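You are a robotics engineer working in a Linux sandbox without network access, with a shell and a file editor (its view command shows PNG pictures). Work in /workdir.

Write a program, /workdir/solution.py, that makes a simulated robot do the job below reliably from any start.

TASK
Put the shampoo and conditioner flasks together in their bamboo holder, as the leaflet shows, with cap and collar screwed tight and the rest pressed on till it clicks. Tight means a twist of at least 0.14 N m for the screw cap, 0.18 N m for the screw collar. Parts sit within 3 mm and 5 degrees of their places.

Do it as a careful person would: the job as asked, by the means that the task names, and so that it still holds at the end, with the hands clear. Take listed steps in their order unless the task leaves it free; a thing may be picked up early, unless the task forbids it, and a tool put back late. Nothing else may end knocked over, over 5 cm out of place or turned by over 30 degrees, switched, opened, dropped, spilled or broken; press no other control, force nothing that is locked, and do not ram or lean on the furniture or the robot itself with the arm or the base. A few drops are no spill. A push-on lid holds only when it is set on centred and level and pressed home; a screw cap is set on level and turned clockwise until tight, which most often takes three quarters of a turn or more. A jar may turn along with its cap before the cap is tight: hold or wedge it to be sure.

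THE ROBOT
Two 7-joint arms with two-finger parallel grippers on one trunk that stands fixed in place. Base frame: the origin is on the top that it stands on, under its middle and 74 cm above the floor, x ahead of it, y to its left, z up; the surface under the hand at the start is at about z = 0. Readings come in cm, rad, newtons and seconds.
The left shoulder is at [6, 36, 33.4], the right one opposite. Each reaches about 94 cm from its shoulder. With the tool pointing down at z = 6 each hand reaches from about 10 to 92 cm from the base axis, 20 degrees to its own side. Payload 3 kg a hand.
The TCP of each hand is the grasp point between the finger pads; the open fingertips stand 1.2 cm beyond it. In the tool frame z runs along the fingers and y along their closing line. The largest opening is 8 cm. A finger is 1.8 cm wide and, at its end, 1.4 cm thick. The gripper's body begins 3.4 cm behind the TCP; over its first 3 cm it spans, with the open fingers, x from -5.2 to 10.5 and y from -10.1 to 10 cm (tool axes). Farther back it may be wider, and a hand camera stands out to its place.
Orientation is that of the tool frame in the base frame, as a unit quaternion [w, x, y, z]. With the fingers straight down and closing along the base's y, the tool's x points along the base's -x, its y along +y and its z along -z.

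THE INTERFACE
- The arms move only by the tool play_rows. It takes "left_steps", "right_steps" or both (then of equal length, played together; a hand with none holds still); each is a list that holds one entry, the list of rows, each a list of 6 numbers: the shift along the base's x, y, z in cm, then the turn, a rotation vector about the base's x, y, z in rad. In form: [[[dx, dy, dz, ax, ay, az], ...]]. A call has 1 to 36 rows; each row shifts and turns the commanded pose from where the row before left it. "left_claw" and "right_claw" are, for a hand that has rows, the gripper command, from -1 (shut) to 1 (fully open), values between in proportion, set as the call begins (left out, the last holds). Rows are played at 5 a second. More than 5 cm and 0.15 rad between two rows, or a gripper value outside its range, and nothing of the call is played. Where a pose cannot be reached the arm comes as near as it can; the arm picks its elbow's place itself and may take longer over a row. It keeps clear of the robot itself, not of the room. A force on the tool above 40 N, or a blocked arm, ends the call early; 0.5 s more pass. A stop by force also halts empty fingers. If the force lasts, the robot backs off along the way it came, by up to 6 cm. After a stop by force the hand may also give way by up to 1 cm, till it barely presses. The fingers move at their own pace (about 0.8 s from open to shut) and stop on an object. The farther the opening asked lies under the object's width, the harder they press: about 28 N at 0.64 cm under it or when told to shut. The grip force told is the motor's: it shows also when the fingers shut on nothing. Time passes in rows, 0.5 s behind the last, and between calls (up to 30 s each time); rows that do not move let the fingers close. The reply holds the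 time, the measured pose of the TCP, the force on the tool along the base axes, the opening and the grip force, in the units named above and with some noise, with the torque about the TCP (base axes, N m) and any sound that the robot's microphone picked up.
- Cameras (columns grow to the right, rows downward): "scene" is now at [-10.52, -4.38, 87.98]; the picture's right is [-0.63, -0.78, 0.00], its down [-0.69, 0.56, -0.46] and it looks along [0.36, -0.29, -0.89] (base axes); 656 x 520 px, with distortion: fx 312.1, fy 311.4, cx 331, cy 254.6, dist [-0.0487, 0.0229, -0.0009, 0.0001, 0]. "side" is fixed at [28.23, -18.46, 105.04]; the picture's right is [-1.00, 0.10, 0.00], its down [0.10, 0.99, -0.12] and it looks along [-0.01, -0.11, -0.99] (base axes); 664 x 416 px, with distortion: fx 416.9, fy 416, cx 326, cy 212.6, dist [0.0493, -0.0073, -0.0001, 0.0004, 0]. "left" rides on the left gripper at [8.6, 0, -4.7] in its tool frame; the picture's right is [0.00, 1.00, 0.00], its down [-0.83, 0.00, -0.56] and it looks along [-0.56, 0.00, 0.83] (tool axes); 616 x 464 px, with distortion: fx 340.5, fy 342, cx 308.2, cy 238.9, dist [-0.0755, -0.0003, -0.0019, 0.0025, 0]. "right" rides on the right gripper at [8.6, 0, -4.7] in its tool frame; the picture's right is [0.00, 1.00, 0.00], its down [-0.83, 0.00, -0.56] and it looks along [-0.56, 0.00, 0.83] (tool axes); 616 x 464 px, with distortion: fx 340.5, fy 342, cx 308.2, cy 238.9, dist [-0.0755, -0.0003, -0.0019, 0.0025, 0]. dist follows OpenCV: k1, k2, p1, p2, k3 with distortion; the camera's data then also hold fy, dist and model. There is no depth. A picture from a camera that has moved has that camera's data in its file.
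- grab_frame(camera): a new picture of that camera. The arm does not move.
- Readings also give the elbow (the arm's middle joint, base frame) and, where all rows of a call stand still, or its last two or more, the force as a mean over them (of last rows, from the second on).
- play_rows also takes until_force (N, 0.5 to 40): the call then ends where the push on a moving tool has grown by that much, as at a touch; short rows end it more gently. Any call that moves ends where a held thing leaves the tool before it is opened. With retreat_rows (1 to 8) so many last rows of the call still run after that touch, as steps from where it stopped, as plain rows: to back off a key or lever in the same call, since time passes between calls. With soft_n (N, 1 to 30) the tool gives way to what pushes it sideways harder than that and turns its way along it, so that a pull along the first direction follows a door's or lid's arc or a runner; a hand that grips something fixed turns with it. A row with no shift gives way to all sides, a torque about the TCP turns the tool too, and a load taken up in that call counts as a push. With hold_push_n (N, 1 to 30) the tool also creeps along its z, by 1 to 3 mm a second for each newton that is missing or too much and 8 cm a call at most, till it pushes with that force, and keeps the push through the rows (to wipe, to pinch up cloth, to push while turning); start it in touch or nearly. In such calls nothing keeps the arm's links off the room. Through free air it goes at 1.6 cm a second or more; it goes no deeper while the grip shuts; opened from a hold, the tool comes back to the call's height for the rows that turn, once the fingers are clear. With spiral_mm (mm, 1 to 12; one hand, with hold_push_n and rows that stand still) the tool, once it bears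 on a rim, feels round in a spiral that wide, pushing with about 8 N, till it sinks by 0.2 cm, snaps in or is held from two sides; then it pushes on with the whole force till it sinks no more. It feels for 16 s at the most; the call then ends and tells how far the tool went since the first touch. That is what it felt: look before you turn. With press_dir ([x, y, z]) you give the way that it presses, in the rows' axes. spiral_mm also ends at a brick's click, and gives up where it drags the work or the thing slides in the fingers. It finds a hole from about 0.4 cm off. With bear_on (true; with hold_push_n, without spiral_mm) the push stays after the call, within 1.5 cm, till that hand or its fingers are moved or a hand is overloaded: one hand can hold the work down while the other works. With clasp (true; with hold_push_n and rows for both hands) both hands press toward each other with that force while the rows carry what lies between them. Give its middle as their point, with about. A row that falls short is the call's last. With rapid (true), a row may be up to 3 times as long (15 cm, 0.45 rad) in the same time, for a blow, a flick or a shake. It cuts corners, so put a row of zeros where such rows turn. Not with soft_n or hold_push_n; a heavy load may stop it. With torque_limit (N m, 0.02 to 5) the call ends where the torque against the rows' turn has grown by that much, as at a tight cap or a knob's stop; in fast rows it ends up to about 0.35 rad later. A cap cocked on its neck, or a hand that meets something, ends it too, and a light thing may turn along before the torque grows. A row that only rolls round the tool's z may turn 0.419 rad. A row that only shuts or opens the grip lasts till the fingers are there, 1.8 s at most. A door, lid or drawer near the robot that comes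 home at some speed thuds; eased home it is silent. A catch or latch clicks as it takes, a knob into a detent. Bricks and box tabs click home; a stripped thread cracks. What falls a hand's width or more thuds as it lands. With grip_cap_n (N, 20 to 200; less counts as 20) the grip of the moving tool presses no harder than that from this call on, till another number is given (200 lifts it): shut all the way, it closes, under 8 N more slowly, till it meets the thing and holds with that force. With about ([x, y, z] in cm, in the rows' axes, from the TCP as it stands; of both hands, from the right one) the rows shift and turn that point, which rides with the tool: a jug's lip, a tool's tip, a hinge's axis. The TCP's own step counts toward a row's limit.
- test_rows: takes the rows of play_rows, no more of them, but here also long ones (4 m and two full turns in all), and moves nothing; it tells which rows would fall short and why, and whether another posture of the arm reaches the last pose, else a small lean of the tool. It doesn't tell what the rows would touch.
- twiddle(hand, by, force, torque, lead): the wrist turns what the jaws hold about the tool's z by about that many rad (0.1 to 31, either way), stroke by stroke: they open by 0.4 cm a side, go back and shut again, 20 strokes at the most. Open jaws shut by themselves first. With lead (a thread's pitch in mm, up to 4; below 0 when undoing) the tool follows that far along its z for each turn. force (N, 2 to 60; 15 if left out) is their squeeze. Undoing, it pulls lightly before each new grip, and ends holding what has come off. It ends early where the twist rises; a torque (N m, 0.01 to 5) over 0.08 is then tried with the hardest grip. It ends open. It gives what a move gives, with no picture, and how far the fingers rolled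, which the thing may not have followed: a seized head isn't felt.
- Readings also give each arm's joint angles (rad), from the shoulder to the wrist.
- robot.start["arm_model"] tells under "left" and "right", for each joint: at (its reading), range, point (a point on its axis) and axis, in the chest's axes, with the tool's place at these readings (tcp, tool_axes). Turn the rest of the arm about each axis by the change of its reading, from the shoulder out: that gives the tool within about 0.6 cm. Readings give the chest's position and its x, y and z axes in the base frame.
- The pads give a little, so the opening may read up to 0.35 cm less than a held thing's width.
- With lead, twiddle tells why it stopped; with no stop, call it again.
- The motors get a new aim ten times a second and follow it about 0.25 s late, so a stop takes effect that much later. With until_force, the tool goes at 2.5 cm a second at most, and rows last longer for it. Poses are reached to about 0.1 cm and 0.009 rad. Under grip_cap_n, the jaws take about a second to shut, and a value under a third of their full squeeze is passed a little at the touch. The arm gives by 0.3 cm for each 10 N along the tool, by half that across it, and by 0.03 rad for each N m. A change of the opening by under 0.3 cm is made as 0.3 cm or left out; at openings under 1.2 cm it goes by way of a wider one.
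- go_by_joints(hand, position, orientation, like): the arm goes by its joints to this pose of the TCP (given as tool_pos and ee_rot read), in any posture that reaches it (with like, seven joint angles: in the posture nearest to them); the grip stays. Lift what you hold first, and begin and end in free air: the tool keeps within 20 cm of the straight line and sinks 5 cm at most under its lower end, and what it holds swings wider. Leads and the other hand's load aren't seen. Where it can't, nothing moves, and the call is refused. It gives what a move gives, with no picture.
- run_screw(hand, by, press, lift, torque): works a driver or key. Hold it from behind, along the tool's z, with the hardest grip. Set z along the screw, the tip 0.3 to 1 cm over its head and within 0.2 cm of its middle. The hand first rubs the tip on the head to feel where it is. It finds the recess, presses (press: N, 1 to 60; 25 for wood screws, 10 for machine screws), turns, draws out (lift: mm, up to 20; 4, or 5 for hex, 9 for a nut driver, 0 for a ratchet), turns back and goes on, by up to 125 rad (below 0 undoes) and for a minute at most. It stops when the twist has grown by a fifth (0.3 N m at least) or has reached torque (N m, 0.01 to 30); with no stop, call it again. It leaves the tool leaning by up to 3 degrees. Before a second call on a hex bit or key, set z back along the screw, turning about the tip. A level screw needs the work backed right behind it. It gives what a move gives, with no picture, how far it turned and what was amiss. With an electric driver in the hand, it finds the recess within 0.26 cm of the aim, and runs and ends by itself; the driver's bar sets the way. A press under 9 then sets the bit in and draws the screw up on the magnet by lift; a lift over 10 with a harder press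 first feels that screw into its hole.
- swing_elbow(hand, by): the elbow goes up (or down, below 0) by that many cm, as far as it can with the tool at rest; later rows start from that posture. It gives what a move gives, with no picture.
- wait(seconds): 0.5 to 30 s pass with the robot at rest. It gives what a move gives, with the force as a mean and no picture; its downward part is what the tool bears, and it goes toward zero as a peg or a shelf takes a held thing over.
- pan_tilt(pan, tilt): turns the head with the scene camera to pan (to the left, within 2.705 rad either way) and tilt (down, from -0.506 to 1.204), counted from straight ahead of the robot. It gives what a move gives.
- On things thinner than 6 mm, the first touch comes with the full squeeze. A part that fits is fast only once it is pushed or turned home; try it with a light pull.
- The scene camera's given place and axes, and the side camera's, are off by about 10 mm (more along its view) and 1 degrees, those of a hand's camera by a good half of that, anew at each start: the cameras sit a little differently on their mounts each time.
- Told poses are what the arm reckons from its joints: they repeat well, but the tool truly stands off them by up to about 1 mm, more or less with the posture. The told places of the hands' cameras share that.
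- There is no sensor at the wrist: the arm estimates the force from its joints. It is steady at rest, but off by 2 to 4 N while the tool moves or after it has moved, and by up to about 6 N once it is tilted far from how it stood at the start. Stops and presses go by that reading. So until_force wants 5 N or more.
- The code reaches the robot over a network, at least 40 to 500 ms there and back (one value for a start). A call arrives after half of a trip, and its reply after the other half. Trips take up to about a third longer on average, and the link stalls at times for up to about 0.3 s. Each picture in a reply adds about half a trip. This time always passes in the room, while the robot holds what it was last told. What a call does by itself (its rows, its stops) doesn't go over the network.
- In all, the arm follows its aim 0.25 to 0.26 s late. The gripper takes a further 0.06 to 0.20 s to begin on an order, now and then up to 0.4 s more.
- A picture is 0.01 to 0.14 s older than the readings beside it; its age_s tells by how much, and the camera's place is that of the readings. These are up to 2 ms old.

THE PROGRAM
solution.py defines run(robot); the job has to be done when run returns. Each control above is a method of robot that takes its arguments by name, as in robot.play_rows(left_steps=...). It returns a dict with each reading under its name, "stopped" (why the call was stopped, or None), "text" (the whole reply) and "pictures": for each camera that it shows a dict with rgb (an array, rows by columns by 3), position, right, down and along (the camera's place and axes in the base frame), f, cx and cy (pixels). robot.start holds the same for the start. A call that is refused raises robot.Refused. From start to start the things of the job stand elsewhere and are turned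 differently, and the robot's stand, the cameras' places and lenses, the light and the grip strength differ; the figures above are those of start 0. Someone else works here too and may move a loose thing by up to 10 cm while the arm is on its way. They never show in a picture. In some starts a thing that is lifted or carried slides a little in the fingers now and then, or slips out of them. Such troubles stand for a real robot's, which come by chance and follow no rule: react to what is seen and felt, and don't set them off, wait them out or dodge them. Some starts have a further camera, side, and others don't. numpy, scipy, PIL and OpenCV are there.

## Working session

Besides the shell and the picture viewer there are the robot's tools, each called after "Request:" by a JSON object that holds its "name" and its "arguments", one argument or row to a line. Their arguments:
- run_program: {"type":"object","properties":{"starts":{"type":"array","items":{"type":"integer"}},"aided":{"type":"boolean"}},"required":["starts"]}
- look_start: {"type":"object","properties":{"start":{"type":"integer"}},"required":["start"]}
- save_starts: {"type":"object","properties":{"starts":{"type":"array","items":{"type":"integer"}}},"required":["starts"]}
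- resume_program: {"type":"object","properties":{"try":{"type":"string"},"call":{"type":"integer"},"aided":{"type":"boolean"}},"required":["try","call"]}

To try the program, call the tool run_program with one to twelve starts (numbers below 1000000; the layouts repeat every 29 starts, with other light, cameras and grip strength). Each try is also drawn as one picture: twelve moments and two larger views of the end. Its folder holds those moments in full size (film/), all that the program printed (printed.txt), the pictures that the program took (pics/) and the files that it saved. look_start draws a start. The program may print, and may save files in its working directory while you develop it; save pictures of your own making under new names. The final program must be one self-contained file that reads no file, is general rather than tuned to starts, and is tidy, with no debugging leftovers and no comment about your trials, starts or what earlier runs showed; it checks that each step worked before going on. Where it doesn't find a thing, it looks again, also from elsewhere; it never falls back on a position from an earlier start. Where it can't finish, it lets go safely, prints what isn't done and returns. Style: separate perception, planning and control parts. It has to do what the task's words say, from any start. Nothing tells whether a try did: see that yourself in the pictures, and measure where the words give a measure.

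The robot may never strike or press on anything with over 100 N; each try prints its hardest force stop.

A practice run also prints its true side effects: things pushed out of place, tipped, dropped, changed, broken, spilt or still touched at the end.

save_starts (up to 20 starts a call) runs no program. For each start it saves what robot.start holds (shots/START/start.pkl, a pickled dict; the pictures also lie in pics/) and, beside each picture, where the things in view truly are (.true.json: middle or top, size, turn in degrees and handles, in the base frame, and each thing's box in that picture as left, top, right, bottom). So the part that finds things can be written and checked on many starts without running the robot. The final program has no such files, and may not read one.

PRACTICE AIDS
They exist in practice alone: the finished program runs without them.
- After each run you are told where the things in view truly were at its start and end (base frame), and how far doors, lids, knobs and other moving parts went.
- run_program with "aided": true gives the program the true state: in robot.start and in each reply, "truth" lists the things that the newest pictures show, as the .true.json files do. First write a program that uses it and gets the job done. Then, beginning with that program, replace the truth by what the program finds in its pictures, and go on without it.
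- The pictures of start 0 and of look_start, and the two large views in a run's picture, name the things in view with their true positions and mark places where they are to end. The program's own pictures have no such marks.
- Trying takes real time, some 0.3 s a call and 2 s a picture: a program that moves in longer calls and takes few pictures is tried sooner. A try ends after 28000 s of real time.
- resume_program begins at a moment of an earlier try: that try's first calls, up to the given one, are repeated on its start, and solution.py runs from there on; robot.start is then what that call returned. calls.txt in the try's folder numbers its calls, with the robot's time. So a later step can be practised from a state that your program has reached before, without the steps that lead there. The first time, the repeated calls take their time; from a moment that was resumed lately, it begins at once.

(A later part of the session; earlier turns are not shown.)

Request:
{"name": "run_program", "arguments": {
  "starts": [22,102,116,117,118,119,120,121,123,124,125,126],
  "aided": true
}}

```text
start 22: the program ran to its end; ended at 781 s after 381 calls; force stops 0; side effects: none; picture: runs/018_start22/film.png
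truly, at the start (base frame, cm): flask holder middle [37.8, 20.5, 2.1], turned 55.0 degrees; shampoo flask middle [56.1, 26.1, 7.6], turned 158.0 degrees; conditioner flask middle [26.6, 38.8, 7.6], turned 109.0 degrees; inner vial middle [43.7, 12.0, 2.4], turned -66.0 degrees; neck plug middle [41.8, 47.5, 0.9], turned -80.0 degrees; screw cap middle [48.9, 35.4, 1.2], turned -148.0 degrees; oval compartment middle [32.9, 53.5, 2.1], turned 21.0 degrees; short flask top middle [54.8, 43.6, 1.2], turned -1.0 degrees; nozzle insert middle [4.2, 16.8, 1.0], turned 31.0 degrees; screw collar middle [8.6, 11.3, 0.9], turned -142.0 degrees; tall flask top middle [22.1, 10.5, 2.1], turned 10.0 degrees; leaflet middle [62.5, 6.0, 13.3], turned -130.0 degrees
truly, at the end (base frame, cm): flask holder middle [37.8, 20.5, 2.1], turned 55.0 degrees; shampoo flask middle [34.5, 16.4, 8.9], turned 55.0 degrees; conditioner flask middle [40.5, 25.0, 8.9], turned -127.0 degrees; inner vial middle [40.4, 25.0, 15.1], turned -75.0 degrees; neck plug middle [34.5, 16.4, 16.4], turned 26.0 degrees; screw cap middle [34.5, 16.4, 16.4], turned -61.0 degrees; oval compartment middle [34.5, 16.4, 16.8], turned -125.0 degrees; short flask top middle [34.5, 16.4, 19.3], turned -125.0 degrees; nozzle insert middle [40.4, 25.0, 18.0], turned 39.0 degrees; screw collar middle [40.5, 25.0, 16.0], turned 93.0 degrees; tall flask top middle [40.5, 25.0, 17.3], turned -127.0 degrees
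neck plug: things have moved about the neck plug
Both flasks are put together in their holder.
cpu 69 robot time 780.2 views 66 calls 378
BAD 1 LOST 0 REFUSED 0 again [] CHECK ok

start 102: the program ran to its end; ended at 954 s after 467 calls; force stops 0; side effects: none; picture: runs/018_start102/film.png
truly, at the start (base frame, cm): flask holder middle [24.5, -14.5, 2.1], turned -46.0 degrees; shampoo flask middle [25.5, 1.0, 7.6], turned 150.0 degrees; conditioner flask middle [45.3, -33.0, 7.6], turned -70.0 degrees; inner vial middle [35.5, -6.8, 2.4], turned -56.0 degrees; neck plug middle [20.3, 8.4, 0.9], turned 130.0 degrees; screw cap middle [19.1, 14.2, 1.2], turned 178.0 degrees; oval compartment middle [11.0, -23.6, 2.1], turned -39.0 degrees; short flask top middle [20.7, -25.8, 1.2], turned 52.0 degrees; nozzle insert middle [62.3, -31.2, 1.0], turned -116.0 degrees; screw collar middle [18.4, -39.2, 0.9], turned -50.0 degrees; tall flask top middle [42.6, -16.0, 2.1], turned 147.0 degrees; leaflet middle [53.0, 4.6, 13.3], turned -39.0 degrees
truly, at the end (base frame, cm): flask holder middle [24.5, -14.5, 2.1], turned -46.0 degrees; shampoo flask middle [21.2, -10.4, 8.9], turned 136.0 degrees; conditioner flask middle [28.4, -18.0, 8.9], turned 132.0 degrees; inner vial middle [28.4, -18.0, 15.1], turned -61.0 degrees; neck plug middle [21.2, -10.4, 16.4], turned -34.0 degrees; screw cap middle [21.2, -10.4, 16.4], turned 49.0 degrees; oval compartment middle [21.2, -10.4, 16.8], turned -43.0 degrees; short flask top middle [21.2, -10.4, 19.3], turned -42.0 degrees; nozzle insert middle [28.4, -18.0, 17.9], turned -104.0 degrees; screw collar middle [28.4, -18.0, 16.0], turned 16.0 degrees; tall flask top middle [28.4, -18.0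, 17.3], turned -48.0 degrees
oval compartment: the oval compartment did not go on
Both flasks are put together in their holder.
cpu 113 robot time 952.9 views 88 calls 464
BAD 0 LOST 1 REFUSED 0 again [] CHECK ok

start 116: the program ran to its end; ended at 1393 s after 692 calls; force stops 0; side effects: none; picture: runs/018_start116/film.png
truly, at the start (base frame, cm): flask holder middle [29.8, -22.0, 2.1], turned -45.0 degrees; shampoo flask middle [18.2, -6.6, 7.6], turned 43.0 degrees; conditioner flask middle [44.3, -39.0, 7.6], turned -147.0 degrees; inner vial middle [46.0, -28.6, 2.4], turned -95.0 degrees; neck plug middle [37.7, -10.6, 0.9], turned 162.0 degrees; screw cap middle [13.5, -24.9, 1.2], turned 24.0 degrees; oval compartment middle [7.4, -16.1, 2.1], turned 137.0 degrees; short flask top middle [11.6, 1.3, 1.2], turned -152.0 degrees; nozzle insert middle [20.3, -31.1, 1.0], turned -135.0 degrees; screw collar middle [45.5, -50.0, 0.9], turned 138.0 degrees; tall flask top middle [29.2, -42.3, 2.1], turned -81.0 degrees; leaflet middle [60.0, -2.0, 13.3], turned -36.0 degrees
truly, at the end (base frame, cm): flask holder middle [29.8, -22.1, 2.1], turned -45.0 degrees; shampoo flask middle [26.5, -18.1, 8.9], turned 136.0 degrees; conditioner flask middle [33.8, -25.5, 8.9], turned 136.0 degrees; inner vial middle [33.8, -25.6, 15.1], turned -96.0 degrees; neck plug middle [26.5, -18.1, 16.4], turned -140.0 degrees; screw cap middle [26.5, -18.1, 16.4], turned 22.0 degrees; oval compartment middle [26.5, -18.1, 16.8], turned 136.0 degrees; short flask top middle [26.5, -18.1, 19.3], turned -44.0 degrees; nozzle insert middle [33.8, -25.6, 17.9], turned -66.0 degrees; screw collar middle [33.8, -25.5, 16.0], turned 142.0 degrees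; tall flask top middle [33.8, -25.5, 17.3], turned -44.0 degrees
shampoo flask: the left hand fell short (stopped in row 6 (left hand): the arm was blocked; the commanded pose
neck plug: the neck plug slipped out of the fingers
neck plug: the neck plug slipped out of the fingers
neck plug: the neck plug slipped out of the fingers
nozzle insert: the nozzle insert slipped out of the fingers
oval compartment: the oval compartment slipped out of the fingers
tall flask top: the tall flask top slipped out of the fingers
Both flasks are put together in their holder.
cpu 134 robot time 1392.0 views 124 calls 689
BAD 8 LOST 0 REFUSED 0 again [] CHECK ok

start 117: the program ran to its end; ended at 1008 s after 521 calls; force stops 0; side effects: none; picture: runs/018_start117/film.png
truly, at the start (base frame, cm): flask holder middle [29.1, -26.7, 2.1], turned 73.0 degrees; shampoo flask middle [29.7, 0.3, 7.6], turned -26.0 degrees; conditioner flask middle [54.9, -39.1, 7.6], turned -2.0 degrees; inner vial middle [7.2, -24.3, 2.4], turned -66.0 degrees; neck plug middle [6.6, -11.3, 0.9], turned 78.0 degrees; screw cap middle [10.5, -5.9, 1.2], turned 172.0 degrees; oval compartment middle [15.6, 3.7, 2.1], turned -50.0 degrees; short flask top middle [23.8, -9.9, 1.2], turned 8.0 degrees; nozzle insert middle [47.6, -22.5, 1.0], turned 125.0 degrees; screw collar middle [41.1, -14.7, 0.9], turned -101.0 degrees; tall flask top middle [46.8, -31.6, 2.1], turned -129.0 degrees; leaflet middle [62.0, -10.1, 13.3], turned -40.0 degrees
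truly, at the end (base frame, cm): flask holder middle [29.1, -26.7, 2.1], turned 73.0 degrees; shampoo flask middle [27.1, -31.5, 8.9], turned -107.0 degrees; conditioner flask middle [30.2, -21.6, 8.9], turned 71.0 degrees; inner vial middle [30.2, -21.6, 15.1], turned 105.0 degrees; neck plug middle [27.1, -31.5, 16.4], turned -150.0 degrees; screw cap middle [27.1, -31.5, 16.4], turned -127.0 degrees; oval compartment middle [27.1, -31.5, 16.8], turned -107.0 degrees; short flask top middle [27.1, -31.5, 19.3], turned -107.0 degrees; nozzle insert middle [30.2, -21.6, 18.0], turned 76.0 degrees; screw collar middle [30.2, -21.6, 16.0], turned 85.0 degrees; tall flask top middle [30.2, -21.6, 17.3], turned -110.0 degrees
screw collar: the screw collar slipped out of the fingers
screw collar: things have moved about the screw collar
Both flasks are put together in their holder.
cpu 99 robot time 1007.4 views 96 calls 518
BAD 6 LOST 0 REFUSED 0 again [] CHECK nozzle insert [0.  0.  0.1] tilt 3 yaw 0

start 118: the program ran to its end; ended at 842 s after 413 calls; force stops 0; side effects: none; picture: runs/018_start118/film.png
truly, at the start (base frame, cm): flask holder middle [30.0, 40.1, 2.1], turned 147.0 degrees; shampoo flask middle [60.5, 41.9, 7.6], turned -96.0 degrees; conditioner flask middle [23.8, 10.5, 7.6], turned -153.0 degrees; inner vial middle [17.2, 19.2, 2.4], turned 37.0 degrees; neck plug middle [51.5, 23.6, 0.9], turned -72.0 degrees; screw cap middle [58.2, 27.0, 1.2], turned 80.0 degrees; oval compartment middle [34.7, 57.5, 2.1], turned -172.0 degrees; short flask top middle [49.6, 32.6, 1.2], turned 135.0 degrees; nozzle insert middle [15.4, 6.2, 1.0], turned 70.0 degrees; screw collar middle [34.6, 6.8, 0.9], turned -145.0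 degrees; tall flask top middle [39.5, 21.1, 2.1], turned 150.0 degrees; leaflet middle [54.6, 0.0, 13.3], turned -132.0 degrees
truly, at the end (base frame, cm): flask holder middle [32.0, 36.7, 2.1], turned 147.0 degrees; shampoo flask middle [36.2, 33.6, 8.9], turned 147.0 degrees; conditioner flask middle [27.4, 39.3, 8.9], turned 147.0 degrees; inner vial middle [27.4, 39.2, 15.1], turned 109.0 degrees; neck plug middle [36.2, 33.6, 16.4], turned -132.0 degrees; screw cap middle [36.2, 33.6, 16.4], turned -74.0 degrees; oval compartment middle [36.2, 33.6, 16.8], turned -33.0 degrees; short flask top middle [36.2, 33.6, 19.3], turned 147.0 degrees; nozzle insert middle [27.4, 39.2, 17.9], turned 43.0 degrees; screw collar middle [27.4, 39.3, 16.0], turned -114.0 degrees; tall flask top middle [27.4, 39.3, 17.3], turned -34.0 degrees
neck plug: things have moved about the neck plug
neck plug: things have moved about the neck plug
tall flask top: things have moved about the tall flask top
Both flasks are put together in their holder.
cpu 85 robot time 840.9 views 75 calls 410
BAD 0 LOST 0 REFUSED 0 again [] CHECK ok

start 119: the program ran to its end; ended at 1248 s after 600 calls; force stops 0; side effects: none; picture: runs/018_start119/film.png
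truly, at the start (base frame, cm): flask holder middle [33.9, 22.6, 2.1], turned -135.0 degrees; shampoo flask middle [63.3, 40.3, 7.6], turned 41.0 degrees; conditioner flask middle [21.3, 9.8, 7.6], turned 97.0 degrees; inner vial middle [20.7, 31.5, 2.4], turned -139.0 degrees; neck plug middle [35.0, 39.1, 0.9], turned 79.0 degrees; screw cap middle [41.2, 36.6, 1.2], turned -110.0 degrees; oval compartment middle [36.6, 46.5, 2.1], turned -39.0 degrees; short flask top middle [49.9, 42.0, 1.2], turned 168.0 degrees; nozzle insert middle [20.0, -4.5, 1.0], turned -156.0 degrees; screw collar middle [41.1, 16.5, 0.9], turned -163.0 degrees; tall flask top middle [13.8, 22.1, 2.1], turned -146.0 degrees; leaflet middle [56.8, 5.3, 13.3], turned -133.0 degrees
truly, at the end (base frame, cm): flask holder middle [33.9, 22.6, 2.1], turned -135.0 degrees; shampoo flask middle [37.9, 26.1, 8.9], turned 45.0 degrees; conditioner flask middle [30.5, 18.7, 8.9], turned 46.0 degrees; inner vial middle [30.6, 18.7, 15.1], turned 175.0 degrees; neck plug middle [37.9, 26.1, 16.4], turned -140.0 degrees; screw cap middle [37.9, 26.1, 16.4], turned 164.0 degrees; oval compartment middle [37.9, 26.1, 16.8], turned -134.0 degrees; short flask top middle [37.9, 26.1, 19.3], turned -135.0 degrees; nozzle insert middle [30.6, 18.7, 17.9], turned 108.0 degrees; screw collar middle [30.5, 18.7, 16.0], turned 166.0 degrees; tall flask top middle [30.5, 18.7, 17.3], turned -133.0 degrees
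shampoo flask: the shampoo flask did not go on
shampoo flask: the shampoo flask did not go on
neck plug: things have moved about the neck plug
neck plug: things have moved about the neck plug
neck plug: things have moved about the neck plug
neck plug: things have moved about the neck plug
screw collar: things have moved about the screw collar
tall flask top: things have moved about the tall flask top
Both flasks are put together in their holder.
cpu 116 robot time 1247.1 views 110 calls 597
BAD 13 LOST 0 REFUSED 0 again [] CHECK ok

start 120: the program ran to its end; ended at 792 s after 414 calls; force stops 0; side effects: none; picture: runs/018_start120/film.png
truly, at the start (base frame, cm): flask holder middle [45.8, 35.1, 2.1], turned 48.0 degrees; shampoo flask middle [17.8, 29.0, 7.6], turned 70.0 degrees; conditioner flask middle [28.1, 14.8, 7.6], turned 36.0 degrees; inner vial middle [19.1, 16.7, 2.4], turned 136.0 degrees; neck plug middle [46.7, 54.5, 0.9], turned -174.0 degrees; screw cap middle [65.3, 37.0, 1.2], turned -150.0 degrees; oval compartment middle [43.3, 15.6, 2.1], turned 10.0 degrees; short flask top middle [32.0, 50.2, 1.2], turned 88.0 degrees; nozzle insert middle [23.1, 6.0, 1.0], turned 17.0 degrees; screw collar middle [24.9, -13.6, 0.9], turned 54.0 degrees; tall flask top middle [28.2, -0.3, 2.1], turned 47.0 degrees; leaflet middle [59.4, 6.2, 13.3], turned -142.0 degrees
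truly, at the end (base frame, cm): flask holder middle [45.8, 35.1, 2.1], turned 48.0 degrees; shampoo flask middle [42.0, 31.4, 8.9], turned 50.0 degrees; conditioner flask middle [48.9, 39.2, 8.9], turned -132.0 degrees; inner vial middle [48.9, 39.2, 15.1], turned -91.0 degrees; neck plug middle [42.0, 31.4, 16.4], turned 14.0 degrees; screw cap middle [42.0, 31.4, 16.4], turned -145.0 degrees; oval compartment middle [42.0, 31.4, 16.8], turned -131.0 degrees; short flask top middle [42.0, 31.4, 19.3], turned 50.0 degrees; nozzle insert middle [48.9, 39.2, 17.9], turned 156.0 degrees; screw collar middle [48.9, 39.2, 16.0], turned 169.0 degrees; tall flask top middle [48.9, 39.2, 17.3], turned 47.0 degrees
conditioner flask: things have moved about the flask holder
neck plug: things have moved about the neck plug
neck plug: things have moved about the neck plug
neck plug: things have moved about the neck plug
neck plug: things have moved about the neck plug
screw cap: things have moved about the screw cap
Both flasks are put together in their holder.
cpu 95 robot time 791.8 views 83 calls 411
BAD 4 LOST 1 REFUSED 0 again ['press_again conditioner flask'] CHECK ok

start 121: the program ran to its end; ended at 828 s after 437 calls; force stops 0; side effects: none; picture: runs/018_start121/film.png
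truly, at the start (base frame, cm): flask holder middle [36.2, -24.5, 2.1], turned -34.0 degrees; shampoo flask middle [27.7, -33.0, 7.6], turned -33.0 degrees; conditioner flask middle [29.6, -49.4, 7.6], turned -128.0 degrees; inner vial middle [18.0, -30.1, 2.4], turned 76.0 degrees; neck plug middle [2.8, -22.2, 0.9], turned -115.0 degrees; screw cap middle [31.5, -4.2, 1.2], turned -174.0 degrees; oval compartment middle [21.7, 5.2, 2.1], turned -148.0 degrees; short flask top middle [17.8, -16.2, 1.2], turned 115.0 degrees; nozzle insert middle [65.5, -37.9, 1.0], turned -165.0 degrees; screw collar middle [47.7, -18.9, 0.9], turned -102.0 degrees; tall flask top middle [53.4, -34.7, 2.1], turned -134.0 degrees; leaflet middle [53.6, -0.4, 13.3], turned -48.0 degrees
truly, at the end (base frame, cm): flask holder middle [36.2, -24.5, 2.1], turned -34.0 degrees; shampoo flask middle [32.0, -21.3, 8.9], turned 146.0 degrees; conditioner flask middle [40.7, -27.0, 8.9], turned 149.0 degrees; inner vial middle [40.8, -27.0, 15.1], turned 56.0 degrees; neck plug middle [32.0, -21.3, 16.4], turned 138.0 degrees; screw cap middle [32.0, -21.3, 16.4], turned 170.0 degrees; oval compartment middle [32.0, -21.3, 16.8], turned -35.0 degrees; short flask top middle [32.0, -21.3, 19.3], turned 146.0 degrees; nozzle insert middle [40.8, -27.0, 17.9], turned 9.0 degrees; screw collar middle [40.7, -27.0, 16.0], turned 55.0 degrees; tall flask top middle [40.7, -27.0, 17.3], turned -30.0 degrees
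neck plug: things have moved about the neck plug
inner vial: things have moved about the inner vial
inner vial: things have moved about the inner vial
screw cap: the left hand fell short (None)
Both flasks are put together in their holder.
cpu 80 robot time 827.5 views 80 calls 434
BAD 2 LOST 0 REFUSED 0 again ['screw_again screw cap'] CHECK ok

start 123: the program ran to its end; ended at 888 s after 433 calls; force stops 0; side effects: none; picture: runs/018_start123/film.png
truly, at the start (base frame, cm): flask holder middle [38.8, -29.9, 2.1], turned -127.0 degrees; shampoo flask middle [21.2, 4.4, 7.6], turned -44.0 degrees; conditioner flask middle [20.6, -26.6, 7.6], turned -120.0 degrees; inner vial middle [56.4, -26.2, 2.4], turned -160.0 degrees; neck plug middle [10.4, -15.4, 0.9], turned 147.0 degrees; screw cap middle [32.3, 0.4, 1.2], turned 134.0 degrees; oval compartment middle [37.6, -6.8, 2.1], turned 81.0 degrees; short flask top middle [2.4, -19.3, 1.2], turned -165.0 degrees; nozzle insert middle [40.1, -46.4, 1.0], turned 124.0 degrees; screw collar middle [47.3, -54.4, 0.9], turned -34.0 degrees; tall flask top middle [62.2, -33.1, 2.1], turned 180.0 degrees; leaflet middle [58.6, -1.4, 13.3], turned -36.0 degrees
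truly, at the end (base frame, cm): flask holder middle [38.8, -29.9, 2.1], turned -127.0 degrees; shampoo flask middle [42.2, -26.1, 8.9], turned 52.0 degrees; conditioner flask middle [35.9, -34.3, 8.9], turned -126.0 degrees; inner vial middle [35.8, -34.3, 15.1], turned 147.0 degrees; neck plug middle [42.2, -26.1, 16.4], turned -162.0 degrees; screw cap middle [42.2, -26.1, 16.4], turned 27.0 degrees; oval compartment middle [42.2, -26.1, 16.8], turned -127.0 degrees; short flask top middle [42.2, -26.1, 19.3], turned 53.0 degrees; nozzle insert middle [35.8, -34.3, 17.9], turned -166.0 degrees; screw collar middle [35.9, -34.3, 16.0], turned 120.0 degrees; tall flask top middle [35.9, -34.3, 17.3], turned -125.0 degrees
Both flasks are put together in their holder.
cpu 89 robot time 886.9 views 77 calls 430
BAD 1 LOST 0 REFUSED 0 again [] CHECK ok

start 124: the program ran to its end; ended at 1078 s after 513 calls; force stops 0; side effects: none; picture: runs/018_start124/film.png
truly, at the start (base frame, cm): flask holder middle [28.4, 15.7, 2.1], turned -137.0 degrees; shampoo flask middle [23.6, 30.2, 7.6], turned 145.0 degrees; conditioner flask middle [19.7, 1.3, 7.6], turned -56.0 degrees; inner vial middle [22.3, -7.1, 2.4], turned 117.0 degrees; neck plug middle [4.6, 9.2, 0.9], turned -133.0 degrees; screw cap middle [55.9, 36.6, 1.2], turned -135.0 degrees; oval compartment middle [35.8, 33.9, 2.1], turned 82.0 degrees; short flask top middle [47.7, 29.0, 1.2], turned 83.0 degrees; nozzle insert middle [38.0, 12.0, 1.0], turned -120.0 degrees; screw collar middle [9.4, 0.4, 0.9], turned -160.0 degrees; tall flask top middle [1.1, 18.9, 2.1], turned 87.0 degrees; leaflet middle [55.0, -0.5, 13.3], turned -142.0 degrees
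truly, at the end (base frame, cm): flask holder middle [28.4, 15.7, 2.1], turned -137.0 degrees; shampoo flask middle [32.4, 19.0, 8.9], turned -137.0 degrees; conditioner flask middle [24.8, 11.9, 8.9], turned 43.0 degrees; inner vial middle [24.8, 11.9, 15.1], turned 25.0 degrees; neck plug middle [32.4, 19.0, 16.4], turned 120.0 degrees; screw cap middle [32.4, 19.0, 16.4], turned 118.0 degrees; oval compartment middle [32.4, 19.0, 16.8], turned -137.0 degrees; short flask top middle [32.4, 19.0, 19.3], turned 43.0 degrees; nozzle insert middle [24.8, 11.9, 17.9], turned -179.0 degrees; screw collar middle [24.8, 11.9, 16.0], turned 128.0 degrees; tall flask top middle [24.8, 11.9, 17.3], turned 43.0 degrees
tall flask top: the tall flask top slipped out of the fingers
Both flasks are put together in their holder.
cpu 104 robot time 1076.8 views 94 calls 510
BAD 5 LOST 0 REFUSED 0 again [] CHECK ok

start 125: the program ran to its end; ended at 1027 s after 460 calls; force stops 0; side effects: none; picture: runs/018_start125/film.png
truly, at the start (base frame, cm): flask holder middle [37.1, -24.4, 2.1], turned 138.0 degrees; shampoo flask middle [33.6, 0.8, 7.6], turned -12.0 degrees; conditioner flask middle [32.3, -45.8, 7.6], turned -103.0 degrees; inner vial middle [57.5, -26.8, 2.4], turned 154.0 degrees; neck plug middle [33.3, -35.0, 0.9], turned -26.0 degrees; screw cap middle [7.5, -2.5, 1.2], turned 45.0 degrees; oval compartment middle [11.9, -19.3, 2.1], turned -50.0 degrees; short flask top middle [40.7, -13.9, 1.2], turned 127.0 degrees; nozzle insert middle [42.8, -38.3, 1.0], turned -24.0 degrees; screw collar middle [60.5, -37.6, 0.9], turned 17.0 degrees; tall flask top middle [23.7, -38.6, 2.1], turned 107.0 degrees; leaflet middle [52.3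, 5.4, 13.3], turned -43.0 degrees
truly, at the end (base frame, cm): flask holder middle [37.1, -24.4, 2.1], turned 138.0 degrees; shampoo flask middle [40.7, -28.2, 8.9], turned -42.0 degrees; conditioner flask middle [33.0, -21.1, 8.9], turned -45.0 degrees; inner vial middle [33.0, -21.2, 15.1], turned 54.0 degrees; neck plug middle [40.7, -28.2, 16.4], turned -157.0 degrees; screw cap middle [40.7, -28.2, 16.4], turned 79.0 degrees; oval compartment middle [40.7, -28.2, 16.8], turned -42.0 degrees; short flask top middle [40.7, -28.2, 19.3], turned 138.0 degrees; nozzle insert middle [33.1, -21.2, 18.0], turned 69.0 degrees; screw collar middle [33.0, -21.1, 16.0], turned 75.0 degrees; tall flask top middle [33.0, -21.1, 17.3], turned -46.0 degrees
neck plug: things have moved about the neck plug
Both flasks are put together in their holder.
cpu 109 robot time 1025.2 views 85 calls 457
BAD 2 LOST 0 REFUSED 0 again [] CHECK ok

start 126: the program ran to its end; ended at 1291 s after 710 calls; force stops 0; side effects: none; picture: runs/018_start126/film.png
truly, at the start (base frame, cm): flask holder middle [32.2, -21.7, 2.1], turned -50.0 degrees; shampoo flask middle [23.6, 0.1, 7.6], turned 58.0 degrees; conditioner flask middle [45.1, -36.8, 7.6], turned -152.0 degrees; inner vial middle [25.8, -38.3, 2.4], turned 58.0 degrees; neck plug middle [16.1, -23.3, 0.9], turned 36.0 degrees; screw cap middle [3.2, -23.3, 1.2], turned 139.0 degrees; oval compartment middle [9.2, -8.1, 2.1], turned 39.0 degrees; short flask top middle [42.2, -12.7, 1.2], turned 34.0 degrees; nozzle insert middle [28.9, -50.6, 1.0], turned -107.0 degrees; screw collar middle [57.5, -32.2, 0.9], turned 92.0 degrees; tall flask top middle [47.6, -48.9, 2.1], turned 101.0 degrees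; leaflet middle [52.6, 1.4, 13.3], turned -41.0 degrees
truly, at the end (base frame, cm): flask holder middle [32.2, -21.7, 2.1], turned -50.0 degrees; shampoo flask middle [29.1, -17.5, 8.9], turned 130.0 degrees; conditioner flask middle [35.9, -25.5, 8.9], turned 129.0 degrees; inner vial middle [35.9, -25.4, 15.1], turned 88.0 degrees; neck plug middle [29.1, -17.5, 16.4], turned 18.0 degrees; screw cap middle [29.1, -17.5, 16.4], turned -97.0 degrees; oval compartment middle [29.1, -17.5, 16.8], turned -50.0 degrees; short flask top middle [29.1, -17.5, 19.3], turned 130.0 degrees; nozzle insert middle [35.9, -25.4, 17.9], turned 13.0 degrees; screw collar middle [35.9, -25.5, 16.0], turned 29.0 degrees; tall flask top middle [35.9, -25.5, 17.3], turned -51.0 degrees
shampoo flask: things have moved about the screw cap
conditioner flask: the conditioner flask did not go on
conditioner flask: the conditioner flask slipped out of the fingers
conditioner flask: the conditioner flask slipped out of the fingers
inner vial: things have moved about the inner vial
inner vial: things have moved about the inner vial
inner vial: things have moved about the inner vial
screw collar: the screw collar slipped out of the fingers
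Both flasks are put together in their holder.
cpu 133 robot time 1291.0 views 129 calls 707
BAD 7 LOST 1 REFUSED 0 again [] CHECK ok
```

```bash
cd /workdir; for s in 22 118 119 120 121 125 126; do echo "== $s"; grep -B2 "things have moved" runs/018_start$s/log.txt | grep -v "^#\|^--\|things have\|^  #" | cut -c1-150; done
```

```text
== 22
   v22 sight neck plug by [ 0.07  0.06 -0.31] err [ 0.01  0.05 -0.06] tilt 0 yaw 0
== 118
   v27 sight neck plug by [-0.01 -0.03 -0.33] err [-0.05  0.05 -0.06] tilt 0 yaw 0
   v29 sight neck plug by [-0.04 -0.02  0.28] err [-0.05  0.06 -0.06] tilt 0 yaw 0
   v66 MOVED tall flask top by [ 1.2 -4.8 -0.   0.   0.   1.6] err [-0.08  0.1  -0.02] tilt -0 yaw 1
== 119
   v39 MOVED neck plug by [ 0.  -0.1 -1.7 -3.1  0.   0. ] err [ 0.01 -0.03 -0.06] tilt 0 yaw 0
   v45 sight neck plug by [-0.07  0.07  0.68] err [-0.08  0.05 -0.06] tilt 0 yaw 0
   v47 sight neck plug by [-0.03  0.03  0.25] err [-0.06  0.04 -0.06] tilt 0 yaw 0
   v49 sight neck plug by [-0.07  0.05 -0.26] err [-0.06  0.05 -0.06] tilt 0 yaw 0
   v79 sight screw collar by [-0.05  0.13 -0.34] err [-0.03  0.04 -0.05] tilt 0 yaw 0
   v96 MOVED tall flask top by [ 1.9  6.5 -0.  -0.   0.  -0.1] err [-0.01 -0.05 -0.02] tilt -0 yaw -1
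== 120
   v27 MOVED screw collar by [ -2.5 -26.6  -1.8  -0.9   1.6   1.6] err [ 0.02 -0.28 -0.05] tilt 0 yaw 0
   v27 sight flask holder by [-0.04 -0.02  0.  ] err [-0.02 -0.1  -0.  ] tilt 0 yaw 1
   v30 sight neck plug by [ 0.13 -0.04 -0.32] err [ 0.24 -0.06 -0.06] tilt 0 yaw 0
   v32 sight neck plug by [ 0.07 -0.01  0.3 ] err [ 0.19 -0.05 -0.06] tilt 0 yaw 0
   v34 sight neck plug by [ 0.06 -0.07 -0.31] err [ 0.17 -0.09 -0.06] tilt 0 yaw 0
   v36 sight neck plug by [ 0.05 -0.   -0.36] err [ 0.16 -0.04 -0.06] tilt 0 yaw 0
   v52 sight screw cap by [ 0.    0.01 -0.27] err [ 0.02 -0.07 -0.07] tilt 0 yaw 0
== 121
   v27 sight neck plug by [-0.04 -0.08 -0.4 ] err [-0.03 -0.17 -0.06] tilt 0 yaw 0
   v33 sight inner vial by [-0.35  0.02 -0.35] err [-0.29  0.03 -0.08] tilt 0 yaw 0
   v35 sight inner vial by [-0.42 -0.01 -0.92] err [-0.43  0.02 -0.08] tilt 0 yaw 0
== 125
   v21 MOVED neck plug by [-0.1 -0.  -1.7 -3.1 -0.   0. ] err [-0.04 -0.03 -0.06] tilt 0 yaw 0
== 126
   v15 LOST screw cap by [0. 0. 0. 0. 0. 0.] err [-6.9  -7.19 -0.06] tilt 0 yaw 0 BAD
   v63 sight inner vial by [-0.04 -0.03 -0.35] err [-0.08 -0.05 -0.08] tilt 0 yaw 0
   v65 sight inner vial by [-0.03 -0.04  0.33] err [-0.08 -0.08 -0.08] tilt 0 yaw 0
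   v67 sight inner vial by [-0.01 -0.04  0.32] err [-0.05 -0.06 -0.08] tilt 0 yaw 0
```

```bash
cd /workdir; grep "collar" runs/018_start120/log.txt | head -5 | cut -c1-150; echo; sed -n '/fit conditioner/,/carry_out neck/p' runs/018_start120/log.txt | cut -c1-170 | head -30; echo == 116; grep -B12 -A6 "fell short" runs/018_start116/log.txt | cut -c1-260; echo == 121;  grep -B12 -A12 "fell short" runs/018_start121/log.txt | cut -c1-200
```

```text
   v5 found screw collar [27.7 13.1  1.8] tilt 90 err [ 2.79 26.73  0.91] tilt 90 yaw 0 BAD
   v2 LOST screw collar by [0. 0. 0. 0. 0. 0.] err [ 2.79 26.73  0.91] tilt 90 yaw 0 BAD
   v5 found screw collar [26.8 13.2  1.8] tilt 90 err [ 1.85 26.84  0.91] tilt 90 yaw 0 BAD
   v27 MOVED screw collar by [ -2.5 -26.6  -1.8  -0.9   1.6   1.6] err [ 0.02 -0.28 -0.05] tilt 0 yaw 0
#277 t=518.2 carry_out screw collar left cost 0.4 lean 0 at [ 24.9 -13.9   1.6] spot None

#71 t=139.7 fit conditioner flask
   v21 sight flask holder by [-0.04  0.04 -0.  ] err [ 0.02 -0.12 -0.  ] tilt 0 yaw 0
   v21 held conditioner flask by [-0.02 -0.02  0.1 ] [0. 0. 1.] err [ 0.07 -0.06 -0.05] tilt -0 yaw -0
  #86 play_rows right {'until_force': 7.0} t=169.3 p=[48.97, 39.2, 13.55] F=[0.5, 1.8, 0.4] o=4.19 stopped in row 15 TOUCH 
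#88 t=171.6 confirm conditioner flask
   v22 rise conditioner flask 0.38 true [1.3, 16.4] tilt 0 err [ 0.09 -0.04 -0.09] tilt 0 yaw 0
#89 t=171.6 press_again conditioner flask
#92 t=182.9 calibrate 
#92 t=182.9 look_at 
#94 t=184.4 look_at 
#96 t=187.7 look_at 
#98 t=191.4 look_at 
   mount left [ 0.036  0.15   1.192 -0.004 -0.002  0.002] holder err [ 0.02 -0.08 -0.  ] tilt 0 yaw 0
   v27 MOVED screw collar by [ -2.5 -26.6  -1.8  -0.9   1.6   1.6] err [ 0.02 -0.28 -0.05] tilt 0 yaw 0
   v27 sight flask holder by [-0.04 -0.02  0.  ] err [-0.02 -0.1  -0.  ] tilt 0 yaw 1
conditioner flask: things have moved about the flask holder
#103 t=203.9 confirm conditioner flask
   v28 rise conditioner flask 0.07 true [1.3, 16.4] tilt 0 err [-0.   -0.04 -0.09] tilt 0 yaw 0
#104 t=203.9 carry_out neck plug left cost 2.2 lean 0 at [46.9 54.3  2.1] spot None
== 116
   mount left [ 0.144  0.17  -0.8    0.008  0.004 -0.007] holder err [-0.12 -0.1   0.  ] tilt 0 yaw -0
#14 t=32.1 look_at 
#16 t=40.2 look_at 
#21 t=51.5 calibrate 
#21 t=51.5 look_at 
#23 t=53.6 look_at 
#25 t=58.7 look_at 
#27 t=63.0 look_at 
   mount right [-0.367 -0.139 -0.341  0.005 -0.01  -0.008] holder err [-0.04 -0.05  0.  ] tilt 0 yaw -1
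#29 t=69.6 carry_out screw cap left cost 7.0 lean 24 at [ 13.4 -24.4   2.3] spot [30. -4. -0.]
   v12 sight screw cap by [0.06 0.01 0.01] err [-0.06 -0.08 -0.06] tilt 0 yaw 0
  #37 play_rows left {'until_force': 14.0} t=93.5 p=[13.43, -23.37, 4.7] F=[0.3, 0.8, -0.8] o=4.39 stopped in row 6 (left hand): the arm was blocked; the commanded pose is now the measured one ['the left forearm leant on something, up to 21 N']
shampoo flask: the left hand fell short (stopped in row 6 (left hand): the arm was blocked; the commanded pose is now the measured one)
#38 t=94.8 carry_out screw cap left cost 7.3 lean 30 at [ 13.7 -24.4   2.3] spot [26.  4.  0.]
   v13 sight screw cap by [-0.04 -0.09  0.04] err [-0.09 -0.16 -0.06] tilt 0 yaw 0
  #45 play_rows left {'until_force': 14.0} t=109.5 p=[13.7, -24.57, 2.38] F=[-0.4, -0.1, -0.1] o=4.39  
   v14 sight screw cap by [0.08 0.19 0.04] err [-0.01  0.03 -0.06] tilt 0 yaw 0
  #47 play_rows left {'until_force': 14.0} t=111.0 p=[13.79, -24.36, 2.3] F=[0.9, 0.3, -1.0] o=4.39  
#50 t=114.8 put_down 
== 121
  #218 play_rows left {'until_force': 5} t=356.8 p=[40.77, -27.45, 18.84] F=[-1.3, 0.2, 2.7] o=0.0 stopped in row 7 TOUCH 
   v47 rise inner vial 0.25 true [12.8, 17.5] tilt 0 err [ 0.04 -0.06 -0.05] tilt 0 yaw 0
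#221 t=359.7 carry_out screw cap left cost 0.2 lean 0 at [31.6 -4.2  2. ] spot None
   v48 sight screw cap by [ 0.02 -0.07  0.01] err [ 0.07 -0.07 -0.07] tilt 0 yaw 0
  #227 play_rows left {'until_force': 14.0} t=369.0 p=[31.52, -4.27, 1.99] F=[-0.9, -1.2, 0.2] o=4.4  
   v49 sight screw cap by [0.04 0.04 0.07] err [ 0.11 -0.02 -0.07] tilt 0 yaw 0
  #229 play_rows left {'until_force': 14.0} t=370.1 p=[31.57, -4.16, 2.02] F=[-0.6, -1.7, -0.7] o=4.4  
#232 t=373.4 fit screw cap
   v50 sight shampoo flask by [ 0.05  0.02 -0.01] err [ 0.02 -0.1  -0.04] tilt 0 yaw 0
   v50 held screw cap by [-0.    0.   -0.09] [-1.  2. -0.] err [ 0.04 -0.03  0.07] tilt 1 yaw 0
  #241 play_rows left {'until_force': 7.0} t=386.8 p=[32.07, -21.44, 19.21] F=[-0.4, -0.6, 0.2] o=2.89 stopped in row 7 TOUCH 
  #242 play_rows left {'hold_push_n': 10} t=388.3 p=[32.11, -21.56, 17.83] F=[-1.9, 2.4, 11.2] o=2.89  
screw cap: the left hand fell short (None)
#244 t=390.9 confirm screw cap
   v51 rise screw cap 0.57 true [15.8, 18.1] tilt 0 err [ 0.02 -0.15 -0.57] tilt 0 yaw 0 BAD
#245 t=390.9 screw_again screw cap
   v52 sight shampoo flask by [ 0.04  0.05 -0.  ] err [ 0.04 -0.08  0.03] tilt 0 yaw -0
  #250 play_rows left {'until_force': 14.0} t=399.7 p=[32.01, -21.38, 17.92] F=[-0.3, -0.8, -0.4] o=4.4  
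  #254 twiddle left {'by': 15} t=465.0 p=[31.96, -21.26, 17.38] F=[-1.0, -0.2, -1.1] o=4.54 the twist at the wrist rose to the torque asked for ['fingers rolled: 12.758', 'strokes: 7']
   v53 rise screw cap -0.13 true [15.2, 17.5] tilt 0 err [-0.   -0.06 -0.07] tilt 0 yaw 0
#256 t=466.2 carry_out nozzle insert right cost 3.4 lean 0 at [ 65.9 -38.2   2.1] spot None
   v54 sight nozzle insert by [-0.36  0.2   0.  ] err [-0.01 -0.09 -0.03] tilt 0 yaw 0
  #264 play_rows right {'until_force': 14.0} t=485.1 p=[65.55, -37.96, 2.04] F=[2.3, -1.5, -0.1] o=4.0  
   v55 sight nozzle insert by [ 0.11  0.07 -0.  ] err [ 0.1  -0.03 -0.03] tilt 0 yaw 0
#268 t=488.9 fit nozzle insert
```

```bash
cd /workdir; echo == 119; sed -n '/carry_out shampoo/,/confirm shampoo/p' runs/018_start119/log.txt | cut -c1-170 | head -60; echo == 102;  grep -B16 "did not go on" runs/018_start102/log.txt | cut -c1-170
```

```text
== 119
#34 t=82.6 carry_out shampoo flask left cost 1.4 lean 48 at [63.2 40.4 12.2] spot None
   v14 sight shampoo flask by [ 0.01 -0.05  0.  ] err [-0.04  0.01 -0.09] tilt 0 yaw 0
  #39 play_rows left {'until_force': 14.0} t=96.5 p=[63.34, 40.35, 12.26] F=[0.2, 0.2, -0.1] o=5.71  
   v15 sight shampoo flask by [ 0.06  0.03 -0.01] err [ 0.01  0.04 -0.09] tilt 0 yaw -0
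#43 t=101.3 fit shampoo flask
   v16 sight flask holder by [-0.01 -0.03 -0.  ] err [-0.03  0.02 -0.  ] tilt 0 yaw 0
   v16 held shampoo flask by [0.18 0.09 0.5 ] [-1.  5. -0.] err [-0.39 -0.26 -0.17] tilt 4 yaw -0 BAD
   v17 sight flask holder by [ 0.02  0.02 -0.  ] err [-0.01  0.04 -0.  ] tilt 0 yaw 0
   v17 held shampoo flask by [-0.    0.01 -0.05] [-0. -0. -0.] err [-0.34 -0.22 -0.24] tilt -4 yaw -1 BAD
  #55 play_rows left {'until_force': 7.0} t=120.0 p=[37.95, 26.06, 16.3] F=[0.5, -1.2, 0.9] o=4.17 stopped in row 7 TOUCH 
  #56 play_rows left {'hold_push_n': 10} t=121.7 p=[37.99, 26.09, 16.31] F=[-1.9, -0.8, 10.1] o=4.17  
   v18 sight flask holder by [ 0.02 -0.02 -0.  ] err [ 0.01  0.02 -0.  ] tilt 0 yaw 0
   v18 held shampoo flask by [ 0.01  0.01 -0.02] [-0. -0.  0.] err [-0.33 -0.26 -0.17] tilt -5 yaw -1 BAD
  #64 play_rows left {'until_force': 7.0} t=134.3 p=[37.95, 26.02, 16.29] F=[0.7, -1.4, 2.8] o=4.17 stopped in row 8 TOUCH 
  #65 play_rows left {'hold_push_n': 10, 'spiral_mm': 4} t=151.6 p=[37.93, 25.97, 16.26] F=[-1.8, -1.7, 8.6] o=4.17  ['the left tool went since the first touch: [-0.03, -
  #66 play_rows left {'hold_push_n': 10} t=153.4 p=[37.95, 25.88, 16.28] F=[-1.1, 0.5, 9.7] o=4.17  
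   v19 sight flask holder by [-0.03  0.01  0.  ] err [-0.02  0.02 -0.  ] tilt 0 yaw 0
   v19 held shampoo flask by [-0.03  0.17 -0.94] [ 0. -8. -1.] err [0.01 0.35 0.45] tilt 3 yaw 0 BAD
   v20 sight flask holder by [ 0.01 -0.   -0.  ] err [-0.01  0.02 -0.  ] tilt 0 yaw -0
   v20 held shampoo flask by [ 0.03  0.07 -0.01] [ 0.  0. -1.] err [-0.01  0.45  0.42] tilt -3 yaw 1 BAD
  #75 play_rows left {'until_force': 7.0} t=163.8 p=[37.95, 25.87, 16.42] F=[-0.8, -2.0, -0.5] o=4.17 stopped in row 5 TOUCH 
  #76 play_rows left {'hold_push_n': 10, 'spiral_mm': 4} t=181.2 p=[37.37, 26.06, 16.34] F=[2.5, -3.7, 7.5] o=4.17  ['the left tool went since the first touch: [-0.6, 0.1
  #77 play_rows left {'hold_push_n': 10} t=182.9 p=[37.4, 26.1, 16.33] F=[2.3, -2.3, 11.0] o=4.17  
shampoo flask: the shampoo flask did not go on
#78 t=184.3 put_down 
   v21 held shampoo flask by [-0.02  0.1  -0.  ] [-0. -1. -1.] err [0.23 0.35 0.47] tilt 2 yaw 1 BAD
  #88 play_rows left {'until_force': 6.0} t=203.3 p=[9.98, -14.48, 12.29] F=[-1.4, -0.3, 0.7] o=4.17 stopped in row 5 TOUCH 
   v22 sight shampoo flask by [-0.56 -0.1  -0.01] err [-0.06 -0.1  -0.09] tilt -1 yaw 0
#91 t=205.8 carry_out shampoo flask left cost 1.5 lean 48 at [  9.4 -14.1  12.2] spot None
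   v23 sight shampoo flask by [-0.01  0.03 -0.01] err [-0.07  0.03 -0.09] tilt 0 yaw -0
  #96 play_rows left {'until_force': 14.0} t=216.1 p=[9.4, -14.08, 12.23] F=[0.3, -0.7, -0.3] o=5.67  
   v24 sight shampoo flask by [ 0.05 -0.06  0.01] err [-0.02 -0.03 -0.09] tilt 0 yaw 1
#100 t=221.2 fit shampoo flask
   v25 sight flask holder by [0.   0.01 0.  ] err [-0.01  0.03 -0.  ] tilt 0 yaw 0
   v25 held shampoo flask by [0.18 0.05 0.63] [-0.  7. -0.] err [-0.49 -0.42 -0.34] tilt 7 yaw 0 BAD
   v26 sight flask holder by [-0.01  0.    0.  ] err [-0.02  0.03 -0.  ] tilt 0 yaw 0
   v26 held shampoo flask by [ 0.02  0.04 -0.16] [-1. -1.  0.] err [-0.47 -0.22 -0.23] tilt -5 yaw -1 BAD
  #113 play_rows left {'until_force': 7.0} t=241.6 p=[37.86, 25.97, 16.25] F=[1.2, -2.4, 0.9] o=4.17 stopped in row 7 TOUCH 
  #114 play_rows left {'hold_push_n': 10} t=243.3 p=[37.89, 25.98, 16.25] F=[-0.9, -2.5, 7.9] o=4.17  
   v27 sight flask holder by [-0.05 -0.01 -0.  ] err [-0.06  0.02 -0.  ] tilt 0 yaw 0
   v27 held shampoo flask by [-0.07 -0.03  0.01] [ 0. -1.  0.] err [-0.36 -0.25 -0.3 ] tilt -5 yaw -0 BAD
  #122 play_rows left {'until_force': 7.0} t=255.2 p=[37.8, 26.01, 16.21] F=[-0.3, -1.2, 1.1] o=4.17 stopped in row 8 TOUCH 
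  #123 play_rows left {'hold_push_n': 10, 'spiral_mm': 4} t=272.6 p=[38.02, 26.16, 16.24] F=[0.5, -1.9, 6.5] o=4.17  ['the left tool went since the first touch: [0.19, 0.
  #124 play_rows left {'hold_push_n': 10} t=274.3 p=[38.04, 26.13, 16.23] F=[-1.0, -3.2, 9.5] o=4.17  
   v28 sight flask holder by [ 0.02 -0.01 -0.  ] err [-0.04  0.01 -0.  ] tilt 0 yaw 0
   v28 held shampoo flask by [ 0.18 -0.01  0.14] [-0.  2.  0.] err [-0.46 -0.39 -0.32] tilt -2 yaw -1 BAD
  #129 play_rows left {'until_force': 7.0} t=280.8 p=[37.81, 25.95, 16.18] F=[0.6, -0.5, 0.7] o=4.17 stopped in row 8 TOUCH 
  #130 play_rows left {'hold_push_n': 10, 'spiral_mm': 4} t=297.9 p=[38.05, 26.01, 16.21] F=[-0.9, -2.1, 6.0] o=4.17  ['the left tool went since the first touch: [0.18, 0
  #131 play_rows left {'hold_push_n': 10} t=299.7 p=[38.07, 26.02, 16.21] F=[-1.9, -1.1, 12.9] o=4.17  
shampoo flask: the shampoo flask did not go on
#132 t=301.1 put_down 
   v29 held shampoo flask by [ 0.15 -0.04  0.03] [0. 1. 0.] err [-0.41  0.06 -0.31] tilt -2 yaw -1 BAD
  #142 play_rows left {'until_force': 6.0} t=321.3 p=[20.11, -17.99, 12.39] F=[0.4, 0.6, 0.7] o=4.17 stopped in row 6 TOUCH 
   v30 sight shampoo flask by [ 1.17 -0.02  0.01] err [-0.03 -0.02 -0.09] tilt 0 yaw -0
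#145 t=323.8 carry_out shampoo flask left cost 1.6 lean 35 at [ 21.2 -18.   12.2] spot None
   v31 sight shampoo flask by [-0.06  0.01  0.  ] err [-0.09 -0.01 -0.09] tilt 0 yaw -0
  #150 play_rows left {'until_force': 14.0} t=334.0 p=[21.09, -18.07, 12.29] F=[0.1, 0.0, -1.7] o=5.67  
   v32 sight shampoo flask by [0.02 0.01 0.01] err [-0.07  0.   -0.09] tilt 0 yaw 0
#154 t=339.0 fit shampoo flask
   v33 sight flask holder by [0.04 0.07 0.  ] err [ 0.    0.07 -0.  ] tilt 0 yaw 0
== 102
#318 t=699.3 put_down 
   v63 held oval compartment by [0.07 0.03 0.01] [-4. -2. -2.] err [ 0.01 -0.02  0.06] tilt -2 yaw -1
  #324 play_rows right {'until_force': 6.0} t=711.2 p=[18.39, 7.34, 2.74] F=[-0.3, -0.1, 2.9] o=6.76 stopped in row 6 TOUCH 
   v64 sight oval compartment by [-0.1   0.04 -0.01] err [0.01 0.05 0.  ] tilt 0 yaw -1
#327 t=713.8 carry_out oval compartment right cost 10.8 lean 25 at [17.9  8.1  2.1] spot None
   v65 sight oval compartment by [0.09 0.   0.01] err [0.07 0.03 0.  ] tilt 0 yaw -1
  #332 play_rows right {'until_force': 14.0} t=725.9 p=[17.99, 8.12, 2.17] F=[-1.8, 0.6, 0.2] o=7.98  
   v66 sight oval compartment by [-0.07  0.02 -0.01] err [0.03 0.07 0.  ] tilt 0 yaw -1
  #334 play_rows right {'until_force': 14.0} t=727.2 p=[17.83, 8.09, 2.11] F=[-1.1, 0.3, -0.9] o=7.98  
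#337 t=731.2 fit oval compartment
   v67 sight shampoo flask by [-0.21 -0.22 -0.01] err [-0.08 -0.05  0.08] tilt 2 yaw 0
   v67 held oval compartment by [-0.03 -0.14 -0.04] [-7.  1. -4.] err [-0.08  0.09  0.07] tilt 0 yaw 4
   v68 sight shampoo flask by [0.29 0.31 0.  ] err [ 0.    0.07 -0.03] tilt 1 yaw 0
   v68 held oval compartment by [ 0.09  0.01 -0.1 ] [-2. -1. -2.] err [ 0.08  0.16 -0.03] tilt 1 yaw 7
   v69 sight shampoo flask by [-0.09 -0.04 -0.05] err [-0.03  0.02 -0.03] tilt 1 yaw -3
   v69 held oval compartment by [ 0.05  0.02 -0.06] [-1. -1. -1.] err [ 0.17  0.14 -0.02] tilt -2 yaw 7
oval compartment: the oval compartment did not go on
```

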